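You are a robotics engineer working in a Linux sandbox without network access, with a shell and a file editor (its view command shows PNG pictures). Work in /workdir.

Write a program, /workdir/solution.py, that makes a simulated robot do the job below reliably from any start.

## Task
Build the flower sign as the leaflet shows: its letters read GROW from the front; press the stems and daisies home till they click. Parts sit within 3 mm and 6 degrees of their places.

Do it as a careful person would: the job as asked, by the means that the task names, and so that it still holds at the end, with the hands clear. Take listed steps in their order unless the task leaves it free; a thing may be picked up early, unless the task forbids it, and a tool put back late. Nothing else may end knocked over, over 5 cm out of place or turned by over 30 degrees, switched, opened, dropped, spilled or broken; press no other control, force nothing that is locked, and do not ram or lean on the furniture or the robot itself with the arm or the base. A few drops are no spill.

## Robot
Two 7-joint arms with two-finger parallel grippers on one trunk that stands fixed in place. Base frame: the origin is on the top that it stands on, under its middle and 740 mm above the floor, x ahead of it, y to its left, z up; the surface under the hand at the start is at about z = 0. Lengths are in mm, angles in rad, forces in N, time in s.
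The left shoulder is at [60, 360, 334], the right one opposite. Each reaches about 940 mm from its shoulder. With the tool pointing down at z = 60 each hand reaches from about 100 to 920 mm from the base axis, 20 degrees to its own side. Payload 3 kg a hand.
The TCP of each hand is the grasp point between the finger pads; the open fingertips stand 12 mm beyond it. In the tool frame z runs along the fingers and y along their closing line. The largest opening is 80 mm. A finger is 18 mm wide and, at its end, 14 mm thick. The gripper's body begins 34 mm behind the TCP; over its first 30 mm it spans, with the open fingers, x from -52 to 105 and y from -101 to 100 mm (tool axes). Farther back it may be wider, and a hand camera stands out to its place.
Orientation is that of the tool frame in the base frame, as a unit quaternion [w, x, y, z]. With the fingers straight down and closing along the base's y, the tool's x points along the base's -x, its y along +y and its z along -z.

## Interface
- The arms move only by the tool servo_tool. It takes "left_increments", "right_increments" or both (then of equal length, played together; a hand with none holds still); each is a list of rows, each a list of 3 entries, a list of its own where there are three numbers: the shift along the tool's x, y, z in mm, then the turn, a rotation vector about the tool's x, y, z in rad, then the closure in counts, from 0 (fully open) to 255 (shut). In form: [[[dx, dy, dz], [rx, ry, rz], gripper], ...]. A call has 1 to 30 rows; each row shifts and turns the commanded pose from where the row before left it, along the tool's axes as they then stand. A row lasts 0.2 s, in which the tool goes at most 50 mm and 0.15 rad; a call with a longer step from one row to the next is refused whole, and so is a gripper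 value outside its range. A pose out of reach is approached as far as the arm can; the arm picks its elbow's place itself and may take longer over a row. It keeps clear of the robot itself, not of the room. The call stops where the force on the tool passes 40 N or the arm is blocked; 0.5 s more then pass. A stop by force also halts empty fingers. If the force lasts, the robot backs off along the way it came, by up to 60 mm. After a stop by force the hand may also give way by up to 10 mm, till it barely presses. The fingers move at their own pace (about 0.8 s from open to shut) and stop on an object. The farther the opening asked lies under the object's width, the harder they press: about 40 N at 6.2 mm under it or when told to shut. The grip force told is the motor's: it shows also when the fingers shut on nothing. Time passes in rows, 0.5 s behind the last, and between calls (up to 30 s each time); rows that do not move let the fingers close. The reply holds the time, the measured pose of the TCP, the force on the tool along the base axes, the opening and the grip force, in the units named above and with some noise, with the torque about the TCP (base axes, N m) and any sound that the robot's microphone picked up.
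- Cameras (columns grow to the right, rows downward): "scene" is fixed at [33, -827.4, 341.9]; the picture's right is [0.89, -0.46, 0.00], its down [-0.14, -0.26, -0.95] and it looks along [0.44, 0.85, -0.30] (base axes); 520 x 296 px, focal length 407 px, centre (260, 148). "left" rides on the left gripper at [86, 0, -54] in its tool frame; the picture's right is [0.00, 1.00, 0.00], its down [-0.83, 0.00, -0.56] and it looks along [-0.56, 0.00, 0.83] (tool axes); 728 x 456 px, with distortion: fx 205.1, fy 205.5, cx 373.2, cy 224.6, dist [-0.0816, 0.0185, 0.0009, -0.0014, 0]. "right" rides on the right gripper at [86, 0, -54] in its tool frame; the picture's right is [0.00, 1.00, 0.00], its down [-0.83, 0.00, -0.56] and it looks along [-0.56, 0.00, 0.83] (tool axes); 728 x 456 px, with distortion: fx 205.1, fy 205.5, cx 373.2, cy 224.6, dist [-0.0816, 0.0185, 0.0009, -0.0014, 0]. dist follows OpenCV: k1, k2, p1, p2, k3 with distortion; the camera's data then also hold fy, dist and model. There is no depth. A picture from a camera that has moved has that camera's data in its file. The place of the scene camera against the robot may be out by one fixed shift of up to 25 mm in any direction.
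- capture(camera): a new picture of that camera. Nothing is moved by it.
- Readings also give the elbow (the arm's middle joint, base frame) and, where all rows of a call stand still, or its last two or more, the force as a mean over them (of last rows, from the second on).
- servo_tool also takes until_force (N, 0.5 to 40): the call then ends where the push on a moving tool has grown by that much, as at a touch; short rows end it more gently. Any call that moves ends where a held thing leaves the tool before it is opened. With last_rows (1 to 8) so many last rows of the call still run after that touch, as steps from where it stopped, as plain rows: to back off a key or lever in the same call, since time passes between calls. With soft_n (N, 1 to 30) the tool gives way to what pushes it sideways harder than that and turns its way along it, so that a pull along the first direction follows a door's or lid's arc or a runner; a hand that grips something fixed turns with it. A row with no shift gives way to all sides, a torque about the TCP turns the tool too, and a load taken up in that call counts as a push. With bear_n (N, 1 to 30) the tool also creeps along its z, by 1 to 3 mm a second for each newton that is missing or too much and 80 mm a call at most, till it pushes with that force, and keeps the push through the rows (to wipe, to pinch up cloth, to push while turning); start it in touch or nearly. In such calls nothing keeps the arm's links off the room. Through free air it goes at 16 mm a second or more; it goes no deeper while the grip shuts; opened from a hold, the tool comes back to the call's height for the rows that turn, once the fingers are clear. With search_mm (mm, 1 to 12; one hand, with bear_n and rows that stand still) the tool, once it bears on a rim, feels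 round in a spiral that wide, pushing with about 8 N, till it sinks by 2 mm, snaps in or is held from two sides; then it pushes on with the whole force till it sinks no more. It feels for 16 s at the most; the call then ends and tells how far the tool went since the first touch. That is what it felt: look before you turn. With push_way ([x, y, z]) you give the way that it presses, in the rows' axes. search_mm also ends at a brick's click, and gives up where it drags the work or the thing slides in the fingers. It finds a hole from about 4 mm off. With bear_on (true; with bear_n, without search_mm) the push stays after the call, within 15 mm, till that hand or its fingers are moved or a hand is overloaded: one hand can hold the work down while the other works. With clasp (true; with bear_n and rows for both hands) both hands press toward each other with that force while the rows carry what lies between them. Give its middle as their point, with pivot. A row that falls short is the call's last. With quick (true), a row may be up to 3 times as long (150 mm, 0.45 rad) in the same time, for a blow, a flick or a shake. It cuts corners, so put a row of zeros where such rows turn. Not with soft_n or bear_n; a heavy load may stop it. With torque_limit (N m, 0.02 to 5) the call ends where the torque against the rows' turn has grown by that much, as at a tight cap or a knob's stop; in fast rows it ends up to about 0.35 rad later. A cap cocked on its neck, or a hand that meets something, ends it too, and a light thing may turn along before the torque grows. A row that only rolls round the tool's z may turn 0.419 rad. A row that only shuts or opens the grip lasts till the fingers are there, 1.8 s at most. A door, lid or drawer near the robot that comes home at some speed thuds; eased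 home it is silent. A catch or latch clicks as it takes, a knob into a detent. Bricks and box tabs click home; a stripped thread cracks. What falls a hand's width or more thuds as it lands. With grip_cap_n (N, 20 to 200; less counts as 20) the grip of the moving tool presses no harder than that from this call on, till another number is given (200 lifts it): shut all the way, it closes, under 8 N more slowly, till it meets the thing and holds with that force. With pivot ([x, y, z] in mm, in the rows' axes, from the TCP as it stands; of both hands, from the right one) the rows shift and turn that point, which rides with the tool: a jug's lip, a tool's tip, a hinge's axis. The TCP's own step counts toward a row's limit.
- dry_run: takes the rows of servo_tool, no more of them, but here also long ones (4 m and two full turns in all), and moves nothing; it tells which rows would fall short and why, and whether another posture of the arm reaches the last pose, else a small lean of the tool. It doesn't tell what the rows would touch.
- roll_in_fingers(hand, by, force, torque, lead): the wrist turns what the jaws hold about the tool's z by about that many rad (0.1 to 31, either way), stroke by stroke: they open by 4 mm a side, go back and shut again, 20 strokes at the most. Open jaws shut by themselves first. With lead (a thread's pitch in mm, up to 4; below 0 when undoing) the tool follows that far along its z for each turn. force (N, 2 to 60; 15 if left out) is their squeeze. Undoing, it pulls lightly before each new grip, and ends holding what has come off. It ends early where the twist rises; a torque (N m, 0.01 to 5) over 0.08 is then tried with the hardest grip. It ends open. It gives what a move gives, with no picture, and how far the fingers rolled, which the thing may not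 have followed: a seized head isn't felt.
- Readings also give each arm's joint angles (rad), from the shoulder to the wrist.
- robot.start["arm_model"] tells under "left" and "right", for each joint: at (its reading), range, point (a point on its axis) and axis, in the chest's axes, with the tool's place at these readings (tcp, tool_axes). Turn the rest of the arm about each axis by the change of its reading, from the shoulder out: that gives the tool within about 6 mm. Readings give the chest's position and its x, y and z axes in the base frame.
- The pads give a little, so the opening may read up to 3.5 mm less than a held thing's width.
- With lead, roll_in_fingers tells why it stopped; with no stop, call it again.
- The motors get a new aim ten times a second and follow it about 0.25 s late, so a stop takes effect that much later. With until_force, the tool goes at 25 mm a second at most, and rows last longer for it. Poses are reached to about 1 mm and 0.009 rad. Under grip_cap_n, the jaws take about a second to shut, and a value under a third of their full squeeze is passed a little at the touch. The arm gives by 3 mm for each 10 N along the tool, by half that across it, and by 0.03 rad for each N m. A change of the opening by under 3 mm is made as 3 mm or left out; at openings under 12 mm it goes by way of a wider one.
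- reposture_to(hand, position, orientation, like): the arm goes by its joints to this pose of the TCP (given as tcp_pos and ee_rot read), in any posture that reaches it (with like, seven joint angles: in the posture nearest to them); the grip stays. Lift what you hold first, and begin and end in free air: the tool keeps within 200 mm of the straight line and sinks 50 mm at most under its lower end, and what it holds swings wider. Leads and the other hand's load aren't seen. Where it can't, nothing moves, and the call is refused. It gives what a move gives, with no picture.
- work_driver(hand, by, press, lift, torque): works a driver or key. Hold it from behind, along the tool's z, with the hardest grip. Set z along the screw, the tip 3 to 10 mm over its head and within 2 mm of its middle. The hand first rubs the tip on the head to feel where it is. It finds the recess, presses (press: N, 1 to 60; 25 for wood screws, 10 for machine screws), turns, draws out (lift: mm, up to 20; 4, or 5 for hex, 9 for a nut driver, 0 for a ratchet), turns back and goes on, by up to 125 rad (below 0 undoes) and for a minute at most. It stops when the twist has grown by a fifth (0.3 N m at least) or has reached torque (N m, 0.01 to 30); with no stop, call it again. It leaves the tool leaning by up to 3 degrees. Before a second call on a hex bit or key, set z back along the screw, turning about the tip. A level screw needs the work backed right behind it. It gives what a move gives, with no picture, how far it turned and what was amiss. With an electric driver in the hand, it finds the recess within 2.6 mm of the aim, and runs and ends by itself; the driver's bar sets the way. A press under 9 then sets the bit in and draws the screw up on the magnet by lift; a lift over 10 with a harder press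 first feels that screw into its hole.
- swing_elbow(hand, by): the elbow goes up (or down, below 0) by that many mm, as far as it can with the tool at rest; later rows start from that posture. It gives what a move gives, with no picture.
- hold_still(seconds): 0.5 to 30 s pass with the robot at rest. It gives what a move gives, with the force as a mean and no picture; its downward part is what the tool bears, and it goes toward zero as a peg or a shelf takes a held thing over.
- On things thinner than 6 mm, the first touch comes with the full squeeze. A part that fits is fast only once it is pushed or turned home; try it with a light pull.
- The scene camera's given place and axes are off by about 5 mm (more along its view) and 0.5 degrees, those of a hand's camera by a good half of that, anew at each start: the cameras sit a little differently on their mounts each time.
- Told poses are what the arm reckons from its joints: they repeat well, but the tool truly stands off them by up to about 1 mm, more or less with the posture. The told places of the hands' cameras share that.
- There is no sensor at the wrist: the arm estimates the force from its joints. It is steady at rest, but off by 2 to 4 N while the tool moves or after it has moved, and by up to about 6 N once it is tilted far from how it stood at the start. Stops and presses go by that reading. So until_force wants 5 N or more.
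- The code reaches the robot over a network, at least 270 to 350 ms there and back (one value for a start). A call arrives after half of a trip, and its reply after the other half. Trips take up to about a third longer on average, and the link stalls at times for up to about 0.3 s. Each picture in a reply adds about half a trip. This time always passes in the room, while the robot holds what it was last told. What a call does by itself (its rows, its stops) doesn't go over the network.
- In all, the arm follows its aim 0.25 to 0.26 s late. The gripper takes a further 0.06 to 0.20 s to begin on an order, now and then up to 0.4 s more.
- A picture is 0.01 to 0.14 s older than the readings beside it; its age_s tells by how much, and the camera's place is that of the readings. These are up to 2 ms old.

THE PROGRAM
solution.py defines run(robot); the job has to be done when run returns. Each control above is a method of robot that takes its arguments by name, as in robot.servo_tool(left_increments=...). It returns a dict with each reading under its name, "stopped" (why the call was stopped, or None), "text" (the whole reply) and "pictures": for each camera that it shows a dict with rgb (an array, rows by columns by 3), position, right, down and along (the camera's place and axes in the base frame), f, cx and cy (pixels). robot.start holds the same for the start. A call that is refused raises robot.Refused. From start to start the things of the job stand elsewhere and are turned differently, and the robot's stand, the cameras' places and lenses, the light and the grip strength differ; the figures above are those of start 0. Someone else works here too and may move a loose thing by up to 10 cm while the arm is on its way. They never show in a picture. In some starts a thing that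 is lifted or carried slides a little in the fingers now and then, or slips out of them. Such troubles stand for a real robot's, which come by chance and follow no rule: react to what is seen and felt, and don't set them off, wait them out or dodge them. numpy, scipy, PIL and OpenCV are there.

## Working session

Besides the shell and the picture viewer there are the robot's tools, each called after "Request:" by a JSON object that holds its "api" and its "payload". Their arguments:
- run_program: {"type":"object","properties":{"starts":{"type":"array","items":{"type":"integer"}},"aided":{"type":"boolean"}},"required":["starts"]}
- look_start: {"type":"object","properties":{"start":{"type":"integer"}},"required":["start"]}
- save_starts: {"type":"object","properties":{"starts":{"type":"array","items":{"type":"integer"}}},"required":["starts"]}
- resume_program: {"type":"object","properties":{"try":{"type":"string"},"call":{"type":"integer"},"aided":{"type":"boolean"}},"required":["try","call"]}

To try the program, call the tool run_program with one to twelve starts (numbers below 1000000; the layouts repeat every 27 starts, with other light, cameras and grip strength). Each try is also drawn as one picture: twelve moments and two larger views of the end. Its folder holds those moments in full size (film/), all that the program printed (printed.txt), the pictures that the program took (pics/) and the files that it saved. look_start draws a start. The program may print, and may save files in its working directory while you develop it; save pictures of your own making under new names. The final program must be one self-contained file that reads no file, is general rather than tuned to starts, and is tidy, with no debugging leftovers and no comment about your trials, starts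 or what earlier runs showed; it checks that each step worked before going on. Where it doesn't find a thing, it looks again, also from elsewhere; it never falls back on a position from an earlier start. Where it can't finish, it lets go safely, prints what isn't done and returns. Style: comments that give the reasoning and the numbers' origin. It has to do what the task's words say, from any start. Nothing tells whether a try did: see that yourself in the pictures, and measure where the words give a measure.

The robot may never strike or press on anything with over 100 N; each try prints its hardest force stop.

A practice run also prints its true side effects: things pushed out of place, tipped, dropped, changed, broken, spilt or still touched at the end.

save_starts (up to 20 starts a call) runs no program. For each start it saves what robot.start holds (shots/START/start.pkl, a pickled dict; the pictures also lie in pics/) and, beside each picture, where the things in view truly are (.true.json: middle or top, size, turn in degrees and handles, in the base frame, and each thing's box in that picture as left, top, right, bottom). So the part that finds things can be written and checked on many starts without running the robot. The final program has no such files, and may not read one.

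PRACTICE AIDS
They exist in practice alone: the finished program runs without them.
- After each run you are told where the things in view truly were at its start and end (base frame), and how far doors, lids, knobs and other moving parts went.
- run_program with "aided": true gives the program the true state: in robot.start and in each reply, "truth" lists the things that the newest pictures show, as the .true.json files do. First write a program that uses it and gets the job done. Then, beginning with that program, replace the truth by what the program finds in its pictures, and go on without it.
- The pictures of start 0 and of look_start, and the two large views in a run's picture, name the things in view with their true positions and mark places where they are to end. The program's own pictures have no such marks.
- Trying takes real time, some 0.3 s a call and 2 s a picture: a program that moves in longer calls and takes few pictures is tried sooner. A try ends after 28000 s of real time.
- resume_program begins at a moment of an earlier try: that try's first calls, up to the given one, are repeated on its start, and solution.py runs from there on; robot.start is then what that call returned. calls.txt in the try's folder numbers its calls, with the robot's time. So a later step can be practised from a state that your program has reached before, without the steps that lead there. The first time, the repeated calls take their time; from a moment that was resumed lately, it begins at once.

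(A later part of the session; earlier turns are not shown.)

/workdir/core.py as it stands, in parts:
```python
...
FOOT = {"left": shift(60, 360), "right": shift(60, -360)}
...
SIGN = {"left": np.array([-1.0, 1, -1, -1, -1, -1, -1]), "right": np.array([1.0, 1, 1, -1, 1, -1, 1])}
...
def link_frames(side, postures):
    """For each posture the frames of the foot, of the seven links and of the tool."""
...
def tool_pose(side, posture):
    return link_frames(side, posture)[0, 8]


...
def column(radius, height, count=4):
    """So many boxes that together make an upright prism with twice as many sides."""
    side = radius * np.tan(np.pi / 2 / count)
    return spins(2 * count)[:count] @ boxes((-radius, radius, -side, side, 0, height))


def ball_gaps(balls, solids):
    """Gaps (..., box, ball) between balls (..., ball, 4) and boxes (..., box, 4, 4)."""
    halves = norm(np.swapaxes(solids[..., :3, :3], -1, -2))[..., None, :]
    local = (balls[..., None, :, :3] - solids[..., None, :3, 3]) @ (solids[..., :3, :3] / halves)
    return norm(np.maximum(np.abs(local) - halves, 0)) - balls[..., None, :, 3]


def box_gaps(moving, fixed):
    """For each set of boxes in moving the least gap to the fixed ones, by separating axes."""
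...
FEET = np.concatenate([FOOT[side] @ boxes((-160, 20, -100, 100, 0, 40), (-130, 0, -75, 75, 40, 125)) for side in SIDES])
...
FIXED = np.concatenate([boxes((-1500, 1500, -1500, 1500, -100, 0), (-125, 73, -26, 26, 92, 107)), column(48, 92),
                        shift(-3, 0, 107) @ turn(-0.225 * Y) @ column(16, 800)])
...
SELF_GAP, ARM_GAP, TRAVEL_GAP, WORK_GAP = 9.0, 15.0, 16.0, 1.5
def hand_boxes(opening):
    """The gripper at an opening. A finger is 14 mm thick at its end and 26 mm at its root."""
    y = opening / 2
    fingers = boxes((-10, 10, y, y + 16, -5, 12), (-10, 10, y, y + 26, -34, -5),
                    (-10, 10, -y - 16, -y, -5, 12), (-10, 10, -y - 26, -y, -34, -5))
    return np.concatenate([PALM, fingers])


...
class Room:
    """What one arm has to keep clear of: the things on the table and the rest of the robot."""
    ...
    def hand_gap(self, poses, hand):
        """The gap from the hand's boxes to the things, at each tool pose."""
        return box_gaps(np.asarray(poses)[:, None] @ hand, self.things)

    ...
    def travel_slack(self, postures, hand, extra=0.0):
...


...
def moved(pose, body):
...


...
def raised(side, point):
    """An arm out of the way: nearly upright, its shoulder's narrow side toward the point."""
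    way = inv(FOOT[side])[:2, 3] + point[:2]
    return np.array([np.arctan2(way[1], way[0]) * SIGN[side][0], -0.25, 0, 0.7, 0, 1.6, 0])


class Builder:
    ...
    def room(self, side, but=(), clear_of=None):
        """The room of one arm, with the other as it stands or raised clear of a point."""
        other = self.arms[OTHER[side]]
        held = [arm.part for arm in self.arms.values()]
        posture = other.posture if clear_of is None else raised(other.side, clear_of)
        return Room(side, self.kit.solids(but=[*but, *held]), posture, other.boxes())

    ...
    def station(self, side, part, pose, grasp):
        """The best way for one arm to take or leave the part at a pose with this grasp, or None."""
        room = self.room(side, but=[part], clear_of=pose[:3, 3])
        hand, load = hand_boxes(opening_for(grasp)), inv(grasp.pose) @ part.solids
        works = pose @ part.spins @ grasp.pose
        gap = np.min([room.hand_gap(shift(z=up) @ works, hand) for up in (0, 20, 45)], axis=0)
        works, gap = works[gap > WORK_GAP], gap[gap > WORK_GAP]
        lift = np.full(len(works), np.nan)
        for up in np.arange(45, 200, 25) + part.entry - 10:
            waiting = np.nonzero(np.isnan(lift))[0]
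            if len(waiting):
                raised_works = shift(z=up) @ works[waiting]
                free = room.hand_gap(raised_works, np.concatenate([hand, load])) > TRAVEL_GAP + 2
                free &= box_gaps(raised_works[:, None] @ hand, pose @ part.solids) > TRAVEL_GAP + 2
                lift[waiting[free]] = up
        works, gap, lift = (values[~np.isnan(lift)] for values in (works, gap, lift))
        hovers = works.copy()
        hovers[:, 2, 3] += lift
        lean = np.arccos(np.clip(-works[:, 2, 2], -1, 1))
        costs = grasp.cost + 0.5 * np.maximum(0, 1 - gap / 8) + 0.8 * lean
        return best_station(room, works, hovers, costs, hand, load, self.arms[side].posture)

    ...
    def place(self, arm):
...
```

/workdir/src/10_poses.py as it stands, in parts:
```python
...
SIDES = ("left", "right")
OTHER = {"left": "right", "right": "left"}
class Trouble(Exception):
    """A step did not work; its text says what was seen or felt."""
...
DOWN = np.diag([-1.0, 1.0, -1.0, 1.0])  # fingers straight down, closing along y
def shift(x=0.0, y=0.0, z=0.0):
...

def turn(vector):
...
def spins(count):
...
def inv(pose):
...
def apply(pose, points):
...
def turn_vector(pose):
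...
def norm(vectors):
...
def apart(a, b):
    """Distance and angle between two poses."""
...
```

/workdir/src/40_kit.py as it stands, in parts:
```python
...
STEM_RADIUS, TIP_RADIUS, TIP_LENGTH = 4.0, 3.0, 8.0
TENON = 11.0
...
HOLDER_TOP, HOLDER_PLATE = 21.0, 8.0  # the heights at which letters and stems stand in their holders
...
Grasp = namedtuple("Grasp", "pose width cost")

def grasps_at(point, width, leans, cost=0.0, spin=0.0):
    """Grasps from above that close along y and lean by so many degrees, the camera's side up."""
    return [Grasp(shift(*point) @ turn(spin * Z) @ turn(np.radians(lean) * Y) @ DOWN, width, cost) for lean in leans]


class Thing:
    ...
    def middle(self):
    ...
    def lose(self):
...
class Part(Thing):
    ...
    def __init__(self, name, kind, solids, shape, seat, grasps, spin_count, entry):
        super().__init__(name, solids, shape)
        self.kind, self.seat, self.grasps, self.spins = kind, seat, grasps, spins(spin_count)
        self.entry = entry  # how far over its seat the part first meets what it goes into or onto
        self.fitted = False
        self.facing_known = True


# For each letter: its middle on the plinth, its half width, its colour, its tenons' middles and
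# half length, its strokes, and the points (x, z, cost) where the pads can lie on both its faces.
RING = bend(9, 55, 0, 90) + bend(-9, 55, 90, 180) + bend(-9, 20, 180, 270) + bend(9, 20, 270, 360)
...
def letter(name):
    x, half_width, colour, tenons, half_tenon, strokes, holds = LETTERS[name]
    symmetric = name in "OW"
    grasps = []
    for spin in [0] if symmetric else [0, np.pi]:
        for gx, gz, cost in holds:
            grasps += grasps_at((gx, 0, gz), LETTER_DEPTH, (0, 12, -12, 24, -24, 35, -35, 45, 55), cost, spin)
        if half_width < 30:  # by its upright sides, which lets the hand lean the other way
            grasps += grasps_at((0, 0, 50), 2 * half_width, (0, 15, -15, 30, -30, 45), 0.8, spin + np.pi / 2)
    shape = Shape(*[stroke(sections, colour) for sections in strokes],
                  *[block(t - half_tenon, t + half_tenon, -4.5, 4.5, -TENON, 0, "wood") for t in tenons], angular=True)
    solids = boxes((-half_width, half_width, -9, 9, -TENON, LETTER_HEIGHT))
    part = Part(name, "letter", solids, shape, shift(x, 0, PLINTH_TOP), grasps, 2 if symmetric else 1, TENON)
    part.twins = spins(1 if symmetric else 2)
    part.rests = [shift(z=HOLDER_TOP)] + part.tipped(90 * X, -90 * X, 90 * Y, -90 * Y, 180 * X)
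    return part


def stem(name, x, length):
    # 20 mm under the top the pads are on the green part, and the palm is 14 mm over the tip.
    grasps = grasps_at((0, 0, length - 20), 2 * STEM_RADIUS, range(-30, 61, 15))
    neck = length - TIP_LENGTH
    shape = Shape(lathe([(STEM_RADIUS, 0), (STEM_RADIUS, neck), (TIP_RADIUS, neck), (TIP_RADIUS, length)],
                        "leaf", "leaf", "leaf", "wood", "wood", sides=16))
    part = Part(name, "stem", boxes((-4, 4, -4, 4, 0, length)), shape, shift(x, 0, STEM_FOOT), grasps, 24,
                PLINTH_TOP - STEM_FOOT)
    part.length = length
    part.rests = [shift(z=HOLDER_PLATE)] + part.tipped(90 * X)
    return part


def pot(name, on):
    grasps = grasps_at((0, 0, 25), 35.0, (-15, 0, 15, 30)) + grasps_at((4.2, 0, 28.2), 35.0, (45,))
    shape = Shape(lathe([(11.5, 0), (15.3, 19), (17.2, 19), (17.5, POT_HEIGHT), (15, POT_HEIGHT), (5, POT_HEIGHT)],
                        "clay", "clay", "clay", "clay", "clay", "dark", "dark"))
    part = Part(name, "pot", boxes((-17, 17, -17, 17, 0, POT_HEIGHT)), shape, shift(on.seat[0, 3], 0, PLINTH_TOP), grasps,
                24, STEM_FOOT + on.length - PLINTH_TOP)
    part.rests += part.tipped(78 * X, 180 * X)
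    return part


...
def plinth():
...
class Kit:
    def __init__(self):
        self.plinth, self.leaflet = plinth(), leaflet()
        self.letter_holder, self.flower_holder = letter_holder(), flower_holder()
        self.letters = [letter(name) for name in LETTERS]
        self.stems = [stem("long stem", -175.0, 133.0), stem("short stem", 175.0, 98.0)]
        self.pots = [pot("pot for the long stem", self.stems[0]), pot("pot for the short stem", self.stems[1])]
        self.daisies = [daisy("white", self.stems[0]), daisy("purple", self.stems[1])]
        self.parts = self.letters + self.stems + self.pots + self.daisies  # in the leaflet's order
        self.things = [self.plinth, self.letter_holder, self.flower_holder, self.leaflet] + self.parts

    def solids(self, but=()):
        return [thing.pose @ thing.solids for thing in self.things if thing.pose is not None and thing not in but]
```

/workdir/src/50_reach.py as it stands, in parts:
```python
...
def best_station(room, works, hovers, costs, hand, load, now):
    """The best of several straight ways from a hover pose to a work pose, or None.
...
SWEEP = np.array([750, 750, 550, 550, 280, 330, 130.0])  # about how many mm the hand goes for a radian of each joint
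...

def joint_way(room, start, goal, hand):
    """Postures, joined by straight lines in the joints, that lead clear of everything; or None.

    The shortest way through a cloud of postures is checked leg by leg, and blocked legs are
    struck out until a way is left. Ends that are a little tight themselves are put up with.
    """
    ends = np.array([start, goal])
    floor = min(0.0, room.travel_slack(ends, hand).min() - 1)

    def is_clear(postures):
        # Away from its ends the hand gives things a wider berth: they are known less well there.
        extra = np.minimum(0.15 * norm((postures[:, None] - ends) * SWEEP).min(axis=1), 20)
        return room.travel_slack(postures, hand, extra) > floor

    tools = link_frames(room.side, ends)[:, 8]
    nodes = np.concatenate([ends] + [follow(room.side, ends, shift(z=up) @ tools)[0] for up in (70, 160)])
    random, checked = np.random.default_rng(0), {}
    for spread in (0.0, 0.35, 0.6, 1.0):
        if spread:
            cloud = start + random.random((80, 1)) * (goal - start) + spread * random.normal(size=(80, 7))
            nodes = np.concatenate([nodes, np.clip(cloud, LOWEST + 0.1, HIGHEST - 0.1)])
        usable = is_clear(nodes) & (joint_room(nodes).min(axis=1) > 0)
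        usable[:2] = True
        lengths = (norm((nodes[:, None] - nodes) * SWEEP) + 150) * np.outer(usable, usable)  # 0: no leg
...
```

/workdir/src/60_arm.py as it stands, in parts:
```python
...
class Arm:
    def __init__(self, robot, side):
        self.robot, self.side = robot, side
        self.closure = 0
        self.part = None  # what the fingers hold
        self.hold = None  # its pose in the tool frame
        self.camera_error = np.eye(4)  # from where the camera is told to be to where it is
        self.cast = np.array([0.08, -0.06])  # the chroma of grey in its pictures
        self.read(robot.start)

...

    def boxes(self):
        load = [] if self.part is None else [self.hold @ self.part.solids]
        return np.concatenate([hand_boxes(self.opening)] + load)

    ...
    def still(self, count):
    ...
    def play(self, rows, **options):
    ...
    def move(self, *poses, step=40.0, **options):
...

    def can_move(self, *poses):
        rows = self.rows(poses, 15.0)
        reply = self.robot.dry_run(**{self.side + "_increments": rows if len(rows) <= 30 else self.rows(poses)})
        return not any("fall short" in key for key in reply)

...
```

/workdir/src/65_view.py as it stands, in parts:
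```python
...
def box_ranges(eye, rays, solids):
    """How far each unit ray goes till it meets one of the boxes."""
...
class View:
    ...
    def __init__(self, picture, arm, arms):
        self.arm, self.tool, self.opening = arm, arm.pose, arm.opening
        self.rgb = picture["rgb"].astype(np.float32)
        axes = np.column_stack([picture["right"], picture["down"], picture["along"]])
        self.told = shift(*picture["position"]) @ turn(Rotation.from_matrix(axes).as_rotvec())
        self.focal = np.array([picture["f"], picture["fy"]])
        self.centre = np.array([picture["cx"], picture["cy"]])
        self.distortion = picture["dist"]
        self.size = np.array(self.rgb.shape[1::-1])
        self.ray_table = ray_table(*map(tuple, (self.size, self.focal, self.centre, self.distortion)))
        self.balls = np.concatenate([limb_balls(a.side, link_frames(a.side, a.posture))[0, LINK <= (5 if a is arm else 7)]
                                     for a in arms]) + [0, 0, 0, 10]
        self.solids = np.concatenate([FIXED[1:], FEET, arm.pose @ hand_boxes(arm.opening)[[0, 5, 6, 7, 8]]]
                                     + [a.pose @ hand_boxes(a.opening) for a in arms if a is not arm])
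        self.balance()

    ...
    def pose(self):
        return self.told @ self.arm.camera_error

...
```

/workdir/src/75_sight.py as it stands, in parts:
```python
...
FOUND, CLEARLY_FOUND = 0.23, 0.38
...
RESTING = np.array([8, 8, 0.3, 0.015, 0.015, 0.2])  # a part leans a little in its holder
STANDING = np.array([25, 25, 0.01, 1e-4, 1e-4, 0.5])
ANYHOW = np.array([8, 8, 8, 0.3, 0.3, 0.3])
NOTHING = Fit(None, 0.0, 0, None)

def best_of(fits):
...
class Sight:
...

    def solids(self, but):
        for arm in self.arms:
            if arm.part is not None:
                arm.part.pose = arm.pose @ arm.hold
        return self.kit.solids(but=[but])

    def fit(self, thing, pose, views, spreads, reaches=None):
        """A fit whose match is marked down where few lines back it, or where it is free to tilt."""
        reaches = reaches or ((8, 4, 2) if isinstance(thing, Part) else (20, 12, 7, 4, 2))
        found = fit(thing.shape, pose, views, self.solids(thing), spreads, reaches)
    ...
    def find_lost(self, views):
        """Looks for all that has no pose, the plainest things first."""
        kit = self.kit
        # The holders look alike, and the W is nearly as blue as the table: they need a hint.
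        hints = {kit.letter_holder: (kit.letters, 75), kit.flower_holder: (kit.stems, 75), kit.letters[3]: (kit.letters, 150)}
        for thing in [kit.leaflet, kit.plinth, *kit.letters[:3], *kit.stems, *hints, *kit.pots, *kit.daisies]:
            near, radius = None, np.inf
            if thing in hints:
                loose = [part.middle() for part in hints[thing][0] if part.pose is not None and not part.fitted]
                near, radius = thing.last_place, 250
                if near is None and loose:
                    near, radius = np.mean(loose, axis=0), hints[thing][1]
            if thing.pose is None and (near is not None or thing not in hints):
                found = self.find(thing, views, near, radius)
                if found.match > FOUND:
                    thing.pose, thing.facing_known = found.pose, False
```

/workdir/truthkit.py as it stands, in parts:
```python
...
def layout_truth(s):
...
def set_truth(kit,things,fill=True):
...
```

```bash
cd /workdir; python3 - <<'E'
p='src/60_arm.py'; s=open(p).read()
old=s[s.index('        self.camera_error = np.eye(4)'):s.index('    def boxes(self)')]
new='''        self.way_out = None  # while it is down at work: the opening and the height with which it came
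        self.read(robot.start)
        picture = robot.start["pictures"][side]
        axes = np.column_stack([picture["right"], picture["down"], picture["along"]])
        self.mount = inv(self.pose) @ shift(*picture["position"]) @ turn(Rotation.from_matrix(axes).as_rotvec())
        self.camera_error = np.eye(4)  # from where the camera is told to sit to where it sits
        self.cast = np.array([0.08, -0.06])  # the chroma of grey in its pictures

    def read(self, reply):
        w, x, y, z = reply[self.side + "_ee_rot"]
        self.pose = shift(*reply[self.side + "_tcp_pos"]) @ turn(Rotation.from_quat([x, y, z, w]).as_rotvec())
        self.posture = np.array(reply[self.side + "_joint angles"], float)
        self.opening = reply[self.side + "_grip_width"]
        if self.part is not None and (self.opening < 3 or "left the tool" in str(reply["stopped"])):
            part = self.give_up_part()
            part.lose()
            raise Trouble(f"the {part.name} slipped out of the fingers")
        return reply

    def give_up_part(self):
        part, self.part = self.part, None
        part.pose = self.pose @ self.hold
        return part

'''
s=s.replace(old,new)
old=s[s.index('    def can_move'):]
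new='''    def glide(self, pose, force=15):
        """A straight move near things that should touch nothing."""
        if self.move(pose, step=20, until_force=force)["stopped"]:
            raise Trouble(f"the {self.side} hand touched something at {self.pose[:3, 3].round()}")

    def can_move(self, *poses):
        rows = self.rows(poses, 15.0)
        reply = self.robot.dry_run(**{self.side + "_increments": rows if len(rows) <= 30 else self.rows(poses)})
        return not any("fall short" in key for key in reply)

    def grip(self, opening):
        closure = int(round(255 * (1 - min(opening, 80) / 80)))
        if closure != self.closure:
            self.closure = closure
            self.play(self.still(1))

    def back_out(self):
        """Rises straight to where it came from, slowly at first; empty fingers open before that."""
        if self.way_out is not None:
            opening, height = self.way_out
            if self.part is None:
                self.grip(opening)
            rise = height - self.pose[2, 3]
            self.move(*[shift(z=up) @ self.pose for up in (4, 12, 24) if up < rise], shift(z=rise) @ self.pose, step=25)
            self.way_out = None

    def reposture(self, posture, halvings=3):
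        """Goes straight in the joints. A leg that the robot refuses is halved, and at last servoed."""
        pose = tool_pose(self.side, posture)
        x, y, z, w = Rotation.from_matrix(pose[:3, :3]).as_quat()
        try:
            reply = self.read(self.robot.reposture_to(hand=self.side, position=pose[:3, 3].tolist(),
                                                      orientation=[w, x, y, z], like=posture.tolist()))
        except self.robot.Refused as refusal:
            if halvings:
                self.reposture((self.posture + posture) / 2, halvings - 1)
                return self.reposture(posture, halvings - 1)
            if not self.can_move(pose):
                raise Trouble(f"the {self.side} arm's move was refused: {refusal}")
            reply = self.move(pose, step=20)
        if reply["stopped"]:
            raise Trouble(f"the {self.side} arm was stopped on its way: {reply['stopped']}")


'''
s=s.replace(old,new); open(p,'w').write(s)

p='src/65_view.py'; s=open(p).read()
s=s.replace('''        axes = np.column_stack([picture["right"], picture["down"], picture["along"]])
        self.told = shift(*picture["position"]) @ turn(Rotation.from_matrix(axes).as_rotvec())
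''','')
s=s.replace('''        return self.told @ self.arm.camera_error''','''        """The camera is taken to ride on the told tool, so that errors of that pose cancel in moves."""
        return self.tool @ self.arm.mount @ self.arm.camera_error''')
open(p,'w').write(s)

p='src/50_reach.py'; s=open(p).read()
old=s[s.index('def joint_way'):s.index('    tools = link_frames(room.side, ends)')]
new='''def joint_way(room, start, goal, hand, height):
    """Postures, joined by straight lines in the joints, that lead clear of everything; or None.

    The shortest way through a cloud of postures is checked leg by leg, and blocked legs are
    struck out until a way is left. Ends that are a little tight themselves are put up with.
    Between its ends the hand keeps over the height, as things may have been moved.
    """
    ends = np.array([start, goal])
    slack = room.travel_slack(ends, hand)
    if slack[1] < -8:
        return None
    floor = min(0.0, slack.min() - 1)
    tools = link_frames(room.side, ends)[:, 8]

    def underside(poses):
        solids = poses[:, None] @ hand
        return np.min(solids[..., 2, 3] - np.abs(solids[..., 2, :3]).sum(axis=-1), axis=1)

    def is_clear(postures):
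        poses = link_frames(room.side, postures)[:, 8]
        ramps = underside(tools) + norm(poses[:, None, :2, 3] - tools[:, :2, 3]) - 25
        # Away from its ends the hand gives things a wider berth: they are known less well there.
        extra = np.minimum(0.15 * norm((postures[:, None] - ends) * SWEEP).min(axis=1), 20)
        return (room.travel_slack(postures, hand, extra) > floor) & (underside(poses) > np.minimum(ramps.min(axis=1), height))

'''
s=s.replace(old+'    tools = link_frames(room.side, ends)[:, 8]\n',new); open(p,'w').write(s)

p='src/40_kit.py'; s=open(p).read()
s=s.replace('''def grasps_at(point, width, leans, cost=0.0, spin=0.0):
    """Grasps from above that close along y and lean by so many degrees, the camera's side up."""
    return [Grasp(shift(*point) @ turn(spin * Z) @ turn(np.radians(lean) * Y) @ DOWN, width, cost) for lean in leans]
''','''def grasps_at(point, width, leans, cost=0.0, spin=0.0, short=0.0):
    """Grasps from above that close along y and lean by so many degrees, the camera's side up.

    Where a part lies on the table the TCP stops short of the point, for the fingertips' sake.
    """
    return [Grasp(shift(*point) @ turn(spin * Z) @ turn(np.radians(lean) * Y) @ DOWN @ shift(z=-short), width, cost)
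            for lean in leans]
''')
s=s.replace('''        self.fitted = False
        self.facing_known = True
''','''        self.fitted = False
        self.inspected = False  # whether it was seen from near and from two sides since it was found

    def is_upright(self):
        return self.pose[2, 2] > np.cos(0.15)
''')
s=s.replace('''        if half_width < 30:  # by its upright sides, which lets the hand lean the other way
            grasps += grasps_at((0, 0, 50), 2 * half_width, (0, 15, -15, 30, -30, 45), 0.8, spin + np.pi / 2)
''','''        # By its narrow sides, which lets the hand lean the other way, and takes a letter that lies flat.
        z, width = (42, 68) if name == "W" else (50, 2 * half_width)
        if name != "W":
            grasps += grasps_at((0, 0, z), width, (0, 15, -15, 30, -30, 45), 0.8, spin + np.pi / 2)
        for lean, short in ((55, 12), (70, 9)):
            grasps += grasps_at((0, 0, z), width, (lean,), 1.0, spin + np.pi / 2, short)
''')
s=s.replace('''range(-30, 61, 15))
''','''range(-30, 61, 15))
    grasps += grasps_at((0, 0, length - 20), 2 * STEM_RADIUS, (90,), 1.0, short=9.8)
''')
s=s.replace('''grasps_at((4.2, 0, 28.2), 35.0, (45,))''','''grasps_at((4.2, 0, 28.2), 35.0, (45, 60))''')
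s=s.replace('''    def solids(self, but=()):
        return''','''        self.steps = [self.letters, self.stems, self.pots, self.daisies]

    def solids(self, but=()):
        return''').replace('''        self.parts = self.letters + self.stems + self.pots + self.daisies  # in the leaflet's order
        self.things = [self.plinth, self.letter_holder, self.flower_holder, self.leaflet] + self.parts

        self.steps = [self.letters, self.stems, self.pots, self.daisies]
''','''        self.steps = [self.letters, self.stems, self.pots, self.daisies]  # in the leaflet's order
        self.parts = sum(self.steps, [])
        self.things = [self.plinth, self.letter_holder, self.flower_holder, self.leaflet] + self.parts
''')
open(p,'w').write(s)

p='src/75_sight.py'; s=open(p).read()
s=s.replace('''                arm.part.pose = arm.pose @ arm.hold
        return self.kit.solids(but=[but])
''','''                arm.part.pose = arm.pose @ arm.hold
        for part in self.kit.parts:
            if part.fitted and self.kit.plinth.pose is not None:
                part.pose = self.kit.plinth.pose @ part.seat
        return self.kit.solids(but=but)
''').replace("def solids(self, but):","def solids(self, *but):")
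s=s.replace("thing.pose, thing.facing_known = found.pose, False","thing.pose, thing.inspected = found.pose, False")
s=s.replace('''NOTHING = Fit''','''# Between flat pads a part can only slide along them and pitch about the closing line (tool axes).
HELD = np.array([0.8, 0.15, 0.8, 0.005, 0.02, 0.005])
SLID = np.array([5, 0.3, 5, 0.02, 0.3, 0.02])
# How a thing that stands still may seem to have moved, from the errors of the told tool pose.
SEEMING = np.array([1.5, 1.5, 0.5, 0.002, 0.002, 0.005])
NEAR_REACHES = (14, 7, 4, 2)
NOTHING = Fit''')
s+='''
    def refit(self, thing, views):
        """The fit from where the thing is thought to be."""
        spreads = RESTING if isinstance(thing, Part) else STANDING * [0.15, 0.15, 1, 1, 1, 0.05]
        twins = thing.twins if thing in self.kit.daisies else [np.eye(4)]
        return best_of(self.fit(thing, thing.pose @ twin, views, spreads, NEAR_REACHES) for twin in twins)

    def confirm(self, thing, view):
        """Measures anew where a thing is, or has it lost. Returns how far off it was."""
        found = self.refit(thing, [view])
        if found.match < FOUND:
            thing.lose()
            raise Trouble(f"the {thing.name} does not show at its place")
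        before, thing.pose = thing.middle(), found.pose
        return norm(thing.middle() - before)

    def lose_moved(self, views):
        """Has those things lost that should show in the pictures, and don't do so at their place."""
        held = [arm.part for arm in self.arms]
        for thing in self.kit.things:
            if thing.pose is not None and thing not in held and not getattr(thing, "fitted", False):
                found = self.refit(thing, views)
                moved_by = norm(apply(found.pose, thing.shape.middle) - thing.middle())
                if found.length > 60 and (found.match < 0.8 * FOUND or moved_by > 4 + 0.06 * thing.shape.radius):
                    thing.lose()

    def from_here(self, thing, views):
        """A thing's pose in pictures from one station, taking on the error of the tool's pose there."""
        return fit(thing.shape, thing.pose, views, self.solids(thing), SEEMING, (4, 3, 2), held=True).pose

    def measure_hold(self, arm, view):
        """Measures how the part sits in the fingers. Returns whether it showed there at all."""
        part = arm.part

        def fit_from(spreads, slide=0.0, pitch=0.0):
            start = view.tool @ shift(z=slide) @ turn(pitch * Y) @ arm.hold
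            return best_of(fit(part.shape, start @ twin, [view], self.solids(part), spreads, NEAR_REACHES, view.tool, held=True)
                           for twin in (part.twins if part.kind == "daisy" else [np.eye(4)]))

        kept, slid = fit_from(HELD), fit_from(SLID)
        if max(kept.match, slid.match) < CLEARLY_FOUND:
            slid = best_of([slid] + [fit_from(SLID, slide, pitch) for slide in (0, 8) for pitch in (-0.6, -0.35, -0.15, 0.15, 0.35, 0.6)])
        found = slid if slid.match > 1.1 * kept.match else kept
        if found.match > FOUND:
            arm.hold = inv(view.tool) @ found.pose
        return found.match > FOUND

    def shows_seated(self, part, views):
        """Whether a part shows at its seat, and no better there the other way round."""
        seat = self.kit.plinth.pose @ part.seat
        matches = [self.fit(part, seat @ twin, views, [1, 1, 0.7, 0.015, 0.015, 0.03], (5, 3, 2)).match for twin in part.twins]
        return max(matches) > FOUND and (part.kind != "letter" or matches[0] > 0.85 * max(matches))


'''
open(p,'w').write(s)
E
cat > src/78_plan.py <<'E'
# --------------------------------------------------------------------------------------------
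# Planning: which arm takes a part with which grasp, and where it looks from.
# --------------------------------------------------------------------------------------------

NO_LOAD = boxes()
TOWERS = np.concatenate([FOOT[side] @ column(75, 400) for side in SIDES])  # the arms' upright parts
# A way to take or leave a part; and a place for it, on a base (None: the table) and in its frame.
Option = namedtuple("Option", "cost side grasp station")
Spot = namedtuple("Spot", "base pose entry")


def pose_of(spot):
    return spot.pose if spot.base is None else spot.base.pose @ spot.pose


def opening_for(grasp):
    return min(80.0, grasp.width + 2 * (11 if grasp.width < 40 else 6))


def raised(side, point):
    """An arm out of the way: nearly upright, its shoulder's narrow side toward the point."""
    way = inv(FOOT[side])[:2, 3] + point[:2]
    return np.array([np.arctan2(way[1], way[0]) * SIGN[side][0], -0.25, 0, 0.7, 0, 1.6, 0])


def nearest(poses, pose):
    return min(poses, key=lambda other: apart(other, pose)[1])


class Planner:
    def __init__(self, kit, arms, sight):
        self.kit, self.arms, self.sight = kit, arms, sight
        self.shunned = []  # (side, pose) where work went wrong; other poses are then preferred
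        self.bare_table = np.zeros((0, 3))  # points where the pictures showed nothing but the top

    def room(self, side, but=(), clear_of=None):
        """The room of one arm, with the other as it stands or raised clear of a point."""
        other = self.arms[OTHER[side]]
        held = [arm.part for arm in self.arms.values()]
        posture = other.posture if clear_of is None else raised(other.side, clear_of)
        return Room(side, self.sight.solids(*but, *held), posture, other.boxes())

    def shunning(self, side, poses):
        costs = np.zeros(len(poses))
        for pose in (pose for its_side, pose in self.shunned if its_side == side):
            costs += 1.5 * (norm(poses[:, :3, 3] - pose[:3, 3]) < 15) * (norm(turn_vector(inv(pose) @ poses)) < 0.3)
        return costs

    def viewpoint(self, thing, point, distance, dislike):
        """The best arm and station for a picture of a point; dislike rates the directions of view."""
        best = None
        solids = np.concatenate([FIXED, TOWERS, *self.sight.solids(thing, *[arm.part for arm in self.arms.values()])])
        for side, arm in self.arms.items():
            tools = np.concatenate([spins(24) @ turn(np.radians(lean) * Y) @ DOWN for lean in (-15, 0, 15, 34)])
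            cameras = tools @ arm.mount
            ways = cameras[:, :3, 2]
            tools[:, :3, 3] = point - distance * ways - cameras[:, :3, 3]
            room = self.room(side, clear_of=point)
            costs = dislike(ways) + self.shunning(side, tools) + 3.0 * (arm.part is not None)
            costs += 4.0 * (box_ranges(point, -ways, solids) < distance)
            free = room.hand_gap(tools, arm.boxes()) > TRAVEL_GAP + 10
            station = best_station(room, tools[free], tools[free], costs[free], arm.boxes(), NO_LOAD, arm.posture)
            if station:
                cost = station.cost + 0.002 * norm(arm.pose[:3, 3] - point)
                best = Option(cost, side, None, station) if best is None or cost < best.cost else best
        return best

    def station(self, side, part, pose, grasp):
        """The best way for one arm to take or leave the part at a pose with this grasp, or None."""
        works = part.levelled(pose) @ part.spins @ grasp.pose
        works = works[works[:, 2, 2] < 0.1]
        if not len(works) or norm(pose[:2, 3] - FOOT[side][:2, 3]) > 1000:
            return None
        room = self.room(side, but=[part], clear_of=pose[:3, 3])
        hand, load = hand_boxes(opening_for(grasp)), inv(grasp.pose) @ part.solids
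        gap = room.hand_gap(works, hand)
        works, gap = works[gap > WORK_GAP], gap[gap > WORK_GAP]
        lift = np.zeros(len(works))
        for up in range(25, 260, 20):
            waiting = np.nonzero((lift == 0) & (gap > WORK_GAP))[0]
            if len(waiting):
                higher = shift(z=up) @ works[waiting]
                gap[waiting] = np.minimum(gap[waiting], room.hand_gap(higher, hand))
                free = room.hand_gap(higher, np.concatenate([hand, load])) > TRAVEL_GAP + 2
                free &= box_gaps(higher[:, None] @ hand, pose @ part.solids) > TRAVEL_GAP + 2
                lift[waiting[free]] = up * (up > 40)
        works, gap, lift = (values[(lift > 0) & (gap > WORK_GAP)] for values in (works, gap, lift))
        hovers = works.copy()
        hovers[:, 2, 3] += lift
        lean = np.arccos(np.clip(-works[:, 2, 2], -1, 1))
        costs = 0.5 * np.maximum(0, 1 - gap / 8) + 0.8 * lean + self.shunning(side, works)
        return best_station(room, works, hovers, costs, hand, load, self.arms[side].posture)

    def options(self, part, pose, choices):
        """Those of the choices (side, grasp) that work at the pose, the best first."""
        found = [(side, grasp, self.station(side, part, pose, grasp)) for side, grasp in choices]
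        return sorted((Option(station.cost + 2 * grasp.cost, side, grasp, station) for side, grasp, station in found if station),
                      key=lambda option: option.cost)

    def seat(self, part):
        return Spot(self.kit.plinth, part.seat, part.entry)

    def direct(self, part, takes):
        """The best of the takes whose grasp also works at the seat, with the cost of both; or None."""
        best = None
        for take in takes:
            if best is None or take.cost + 0.3 < best.cost:
                leave = self.station(take.side, part, pose_of(self.seat(part)), take.grasp)
                if leave and (best is None or take.cost + leave.cost < best.cost):
                    best = take._replace(cost=take.cost + leave.cost)
        return best

    def spots(self, part, sides):
        """Free places where the part can be set down, those first that are handy for these arms."""
        kit = self.kit
        if part.kind == "letter":
            spots = [Spot(kit.letter_holder, shift(x, y, HOLDER_TOP) @ twin, TENON)
                     for x in (-47, 0, 47) for y in (-35, 35) for twin in part.twins]
        elif part.kind == "stem":
            spots = [Spot(kit.flower_holder, shift(x, 40, HOLDER_PLATE), 20.0) for x in (-40, 40)]
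        else:
            spots = [Spot(None, shift(*point), 0.0) for point in self.bare_table]
        rated = []
        for spot in spots:
            if spot.base is None or spot.base.pose is not None:
                pose = pose_of(spot)
                gap = ball_gaps(np.append(apply(pose, part.shape.middle), 0)[None],
                                np.concatenate([FEET, FIXED[1:], *self.sight.solids(part, spot.base)])).min()
                reach = max(abs(norm(pose[:2, 3] - FOOT[side][:2, 3]) - 450) for side in sides)
                if gap > 45:
                    rated.append((reach - 2 * min(gap, 110), spot))
        return [spot for _, spot in sorted(rated, key=lambda pair: pair[0])]

    def relay(self, part, takes):
        """One of the takes and a spot, such that from there another grasp gets the part to its seat."""
        leaves = self.options(part, pose_of(self.seat(part)), itertools.product(SIDES, part.grasps))[:4]
        if takes and leaves:
            for spot in self.spots(part, (takes[0].side, leaves[0].side))[:20]:
                if any(self.station(leave.side, part, pose_of(spot), leave.grasp) for leave in leaves):
                    for take in takes[:4]:
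                        if self.station(take.side, part, pose_of(spot), take.grasp):
                            return take, spot
        return None, None

    def next_take(self, parts):
        """Which of the parts to take next, and how."""
        def crowding(part):  # a seat near an arm's foot leaves the hand few choices, so it goes first
            return min(norm(pose_of(self.seat(part))[:2, 3] - FOOT[side][:2, 3]) for side in SIDES)

        takes = {}
        for part in sorted(parts, key=crowding) if parts[0].kind == "letter" else parts:
            takes[part] = self.options(part, part.pose, itertools.product(SIDES, part.grasps))
            take = self.direct(part, takes[part])
            if part.kind == "pot" and len(parts) == 2:  # they are alike, so either may go on this stem
                other = parts[parts.index(part) - 1]
                part.pose, other.pose = other.pose, part.pose
                swapped = self.direct(part, self.options(part, part.pose, itertools.product(SIDES, part.grasps)))
                if swapped and (take is None or swapped.cost < take.cost):
                    return part, swapped
                part.pose, other.pose = other.pose, part.pose
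            if take:
                return part, take
        for part in takes:
            take, _ = self.relay(part, takes[part])
            if take:
                return part, take
        raise Trouble("no hand can bring the " + " or the ".join(part.name for part in parts) + " to its seat")

    def destination(self, arm):
        """Where the held part goes: to its seat, else to a spot for a new grasp, else to any spot."""
        part, grasp = arm.part, Grasp(inv(arm.hold), arm.opening + 1, 0.0)
        if self.station(arm.side, part, pose_of(self.seat(part)), grasp):
            return self.seat(part)
        return self.relay(part, [Option(0.0, arm.side, grasp, None)])[1] or self.any_spot(arm)

    def any_spot(self, arm):
        grasp = Grasp(inv(arm.hold), arm.opening + 1, 0.0)
        for spot in self.spots(arm.part, [arm.side]):
            if self.station(arm.side, arm.part, pose_of(spot), grasp):
                return spot
        raise Trouble(f"there is no place where the {arm.part.name} can be set down")


E
python3 - <<'E'
p='/workdir/src/40_kit.py'; s=open(p).read()
s=s.replace('''    def is_upright(self):
        return self.pose[2, 2] > np.cos(0.15)
''','''    def is_upright(self):
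        return self.pose[2, 2] > np.cos(0.15)

    def levelled(self, pose):
        """A round part that is tipped, spun so that its y axis is level for the fingers."""
        if self.kind == "letter" or abs(pose[2, 2]) > np.cos(0.15):
            return pose
        return pose @ turn(np.arctan2(pose[2, 1], pose[2, 0]) * Z)
''')
open(p,'w').write(s)
E
cat > t_plan.py <<'E'
import time,glob,sys,pickle
exec(''.join(open(f).read() for f in sorted(glob.glob('src/[0-7]*.py')))+open('truthkit.py').read())
np.set_printoptions(precision=2,suppress=True,linewidth=200)
class Fake: pass
def planner(s):
    r=Fake(); r.start=pickle.load(open(f'shots/{s}/start.pkl','rb')); kit=Kit(); arms={x:Arm(r,x) for x in SIDES}
    set_truth(kit,layout_truth(s)); P=Planner(kit,arms,Sight(kit,list(arms.values())))
    pts=np.array([t.pose[:2,3] for t in kit.things if t.pose is not None]+[FOOT[x][:2,3] for x in SIDES],np.float32); hull=cv2.convexHull(pts)
    P.bare_table=np.array([(x,y,0) for x in range(0,700,40) for y in range(-900,900,40) if cv2.pointPolygonTest(hull,(x,y),True)>-40],float)
    return P
def desc(t): return '%s%s%.0f %.1f'%(t.side[0],'w' if t.grasp.width>50 else '',np.degrees(np.arcsin(t.grasp.pose[2,0])),t.cost)
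if __name__=='__main__':
  for s in map(int,sys.argv[1].split(',')):
    P=planner(s); kit=P.kit; t0=time.time(); out=[]
    for step in kit.steps:
        for n in range(8):
            todo=[p for p in step if not p.fitted and p.pose is not None]
            if not todo: break
            try: part,take=P.next_take(todo)
            except Trouble as e:
                out.append('**%s**'%[p.name for p in todo])
                for p in todo: p.fitted=True
                break
            arm=P.arms[take.side]; arm.part,arm.hold,arm.opening=part,inv(take.grasp.pose),take.grasp.width-1
            spot=P.destination(arm); arm.part=None; part.pose=pose_of(spot); part.fitted=spot.base is kit.plinth
            out.append(part.name[:1]+part.name[12:13]+' '+desc(take)+('' if part.fitted else ' RELAY'))
    print(s,' | '.join(out),'%.0fs'%(time.time()-t0),[p.name for p in kit.things if p.pose is None] or '',flush=True)
E
export OMP_NUM_THREADS=1; (python3 t_plan.py $(seq -s, 0 13) > o1.txt 2>&1 & python3 t_plan.py $(seq -s, 14 26) > o2.txt 2>&1; wait); cat o1.txt o2.txt
```

```text
0 G r0 0.4 | R r0 0.2 | W l0 0.8 | O r0 0.5 | l r15 0.8 | s l0 0.2 | pl r45 3.0 | ps l45 2.2 | w r0 1.1 | p l0 0.7 4s 
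1 W l35 2.4 | O l45 1.8 | R l0 2.3 | G l0 1.1 | l l0 0.2 | pl l45 1.8 | ps r15 1.0 | w l0 0.8 | **['purple daisy']** 4s ['short stem']
2 G l24 1.3 | R r0 0.6 | O l0 0.7 | W l0 0.2 | l r15 0.7 | s l0 0.2 | pl r45 2.3 | ps r45 2.0 | w r0 0.5 | p l0 0.5 3s 
3 R lw-30 3.8 | O l35 1.5 | W l12 1.0 | **['G']** | l r0 0.8 | s l0 0.2 | pl l45 2.9 | ps l45 1.9 | w r0 0.7 | p r0 0.8 6s 
4 O l45 2.2 | R l35 1.4 | G l0 1.3 | **['W']** | l l0 0.3 | s l60 2.2 | pl r45 1.7 | ps l45 2.2 | w l0 0.8 5s ['purple daisy']
5 W l0 0.9 | G r0 0.4 | O r0 0.9 | R r0 1.3 | l r15 0.7 | s l0 0.7 | pl r45 1.9 | ps l45 2.9 | p l0 0.6 | **['white daisy']** 6s 
6 W l0 2.1 | O l24 1.5 | R l24 1.0 | G l0 0.7 | l l0 0.2 | s r-15 1.2 | pl r45 1.6 | ps l45 2.1 | w r0 0.4 | p l30 1.9 5s 
7 W l35 2.6 | O l45 1.8 | G l0 1.8 | **['R']** | pl r30 1.2 | w r0 0.6 3s ['flower holder', 'long stem', 'short stem', 'pot for the short stem', 'purple daisy']
8 R lw-15 2.6 | O l35 2.2 | W l0 0.5 | G l0 0.1 RELAY | G l35 2.4 | l r30 1.3 | s r30 1.0 | pl r45 1.9 | ps l45 3.1 | w r30 1.8 | p r15 1.3 6s 
9 R rw0 2.2 | O r-12 1.3 | W l24 1.3 | **['G']** | l r15 0.8 | s r0 0.4 | pl l45 2.3 | ps r60 1.3 RELAY | ps l45 1.5 | w r0 0.8 | p r0 0.6 8s 
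10 G r-12 1.2 | R r0 0.6 | O l0 0.9 | W l0 0.2 | l r15 0.8 | s l0 0.3 | pl r45 2.9 | ps l60 3.5 | w r0 0.7 | p l0 0.7 5s 
11 G r-12 1.2 | R r0 0.7 | O l35 1.7 | W l12 0.9 | l l30 1.6 | s l0 0.2 | pl r45 2.4 | ps r45 2.1 | w r0 0.5 | p l0 0.5 4s 
12 G l0 2.6 | O l24 1.6 | W l-24 1.0 | **['R']** | l r-15 1.1 | s r0 0.1 | pl l45 1.9 | ps l45 1.8 | w l30 1.8 | p r0 0.5 7s 
13 G l0 0.6 | R l0 0.7 | O l0 0.7 | W l0 0.2 | pl r-15 1.3 | ps r60 2.4 | w l0 1.0 | p r0 0.6 4s ['flower holder', 'long stem', 'short stem']
14 W r0 1.7 | O r0 0.6 | R r0 0.4 | G r0 0.5 | l r0 0.3 | s r0 0.5 | pl l45 3.1 | ps r45 3.0 | w r0 0.5 | p r15 0.9 5s 
15 G l0 2.5 | R l45 3.3 | O l35 1.5 | W l24 1.0 | l r-15 1.2 | s r0 0.1 | **['pot for the long stem']** | p r0 0.5 | **['white daisy']** 4s ['pot for the short stem']
16 G l12 1.3 | R r0 0.6 | W l0 0.5 | O l0 1.1 | l r15 1.1 | s l0 0.3 | pl r45 2.2 | ps r0 0.1 RELAY | ps r45 2.1 | w r0 0.8 | p l-15 2.1 4s 
17 W l0 1.8 | G r0 0.4 | R r-12 1.5 | O rw-15 2.4 RELAY | O r0 0.7 | l r0 0.2 | s l0 0.6 | pl l0 0.3 RELAY | pl l45 2.4 | ps r0 0.1 RELAY | ps r45 3.2 | p l0 0.6 | **['white daisy']** 8s 
18 R lw-30 3.8 | O l35 1.9 | W l24 1.2 | **['G']** | l l30 1.5 | s r0 0.1 | pl l45 1.9 | w l30 1.8 | p r0 0.6 5s ['pot for the short stem']
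19 G r12 1.1 | R r-24 2.0 | O l12 0.9 | W l12 0.6 | pl r15 0.9 | ps l-15 0.8 | w r0 1.2 | p r0 0.8 3s ['flower holder', 'long stem', 'short stem']
20 O l35 1.9 | W l24 1.2 | G l12 0.5 RELAY | G lw45 3.5 | **['R']** | l r30 1.7 | s r0 0.1 | pl l45 2.1 | w r30 2.0 7s ['pot for the short stem', 'purple daisy']
21 W r0 0.4 | G r-12 0.8 | O r0 0.1 | R r0 0.2 | l r0 0.6 | s r0 0.3 | pl l45 1.6 | ps r45 3.0 | w l0 0.5 | p r30 2.5 4s 
22 G l0 0.8 | R l-12 1.0 | O r24 1.4 | W r0 0.7 | l r30 1.2 | s r15 0.6 | pl r45 1.6 | ps r45 1.4 | w r15 1.5 4s ['purple daisy']
23 G r0 0.5 | W l0 1.0 | R r0 0.6 | O r0 1.0 | l r30 1.4 | s l0 0.4 | ps l45 2.4 | **['pot for the long stem']** | w r15 1.0 | p l-15 1.6 7s 
24 G r0 0.2 | W r0 0.4 | R r0 0.3 | O r0 0.1 | l r0 0.5 | s r0 0.4 | pl l45 2.1 | **['pot for the short stem']** | w l0 0.6 | p l0 1.2 4s 
25 O l-35 2.1 | W l24 1.3 | **['G', 'R']** | l r15 1.4 | s r0 0.2 | pl l45 1.8 | ps l45 1.7 | w r-15 1.5 6s ['purple daisy']
26 G l0 2.1 | R l24 1.4 | O l12 1.0 | W l0 0.3 | l r30 1.4 | s l0 0.2 | pl l45 3.0 | ps l0 0.2 RELAY | ps l45 1.8 | w r0 0.7 | p r0 0.6 5s 
```

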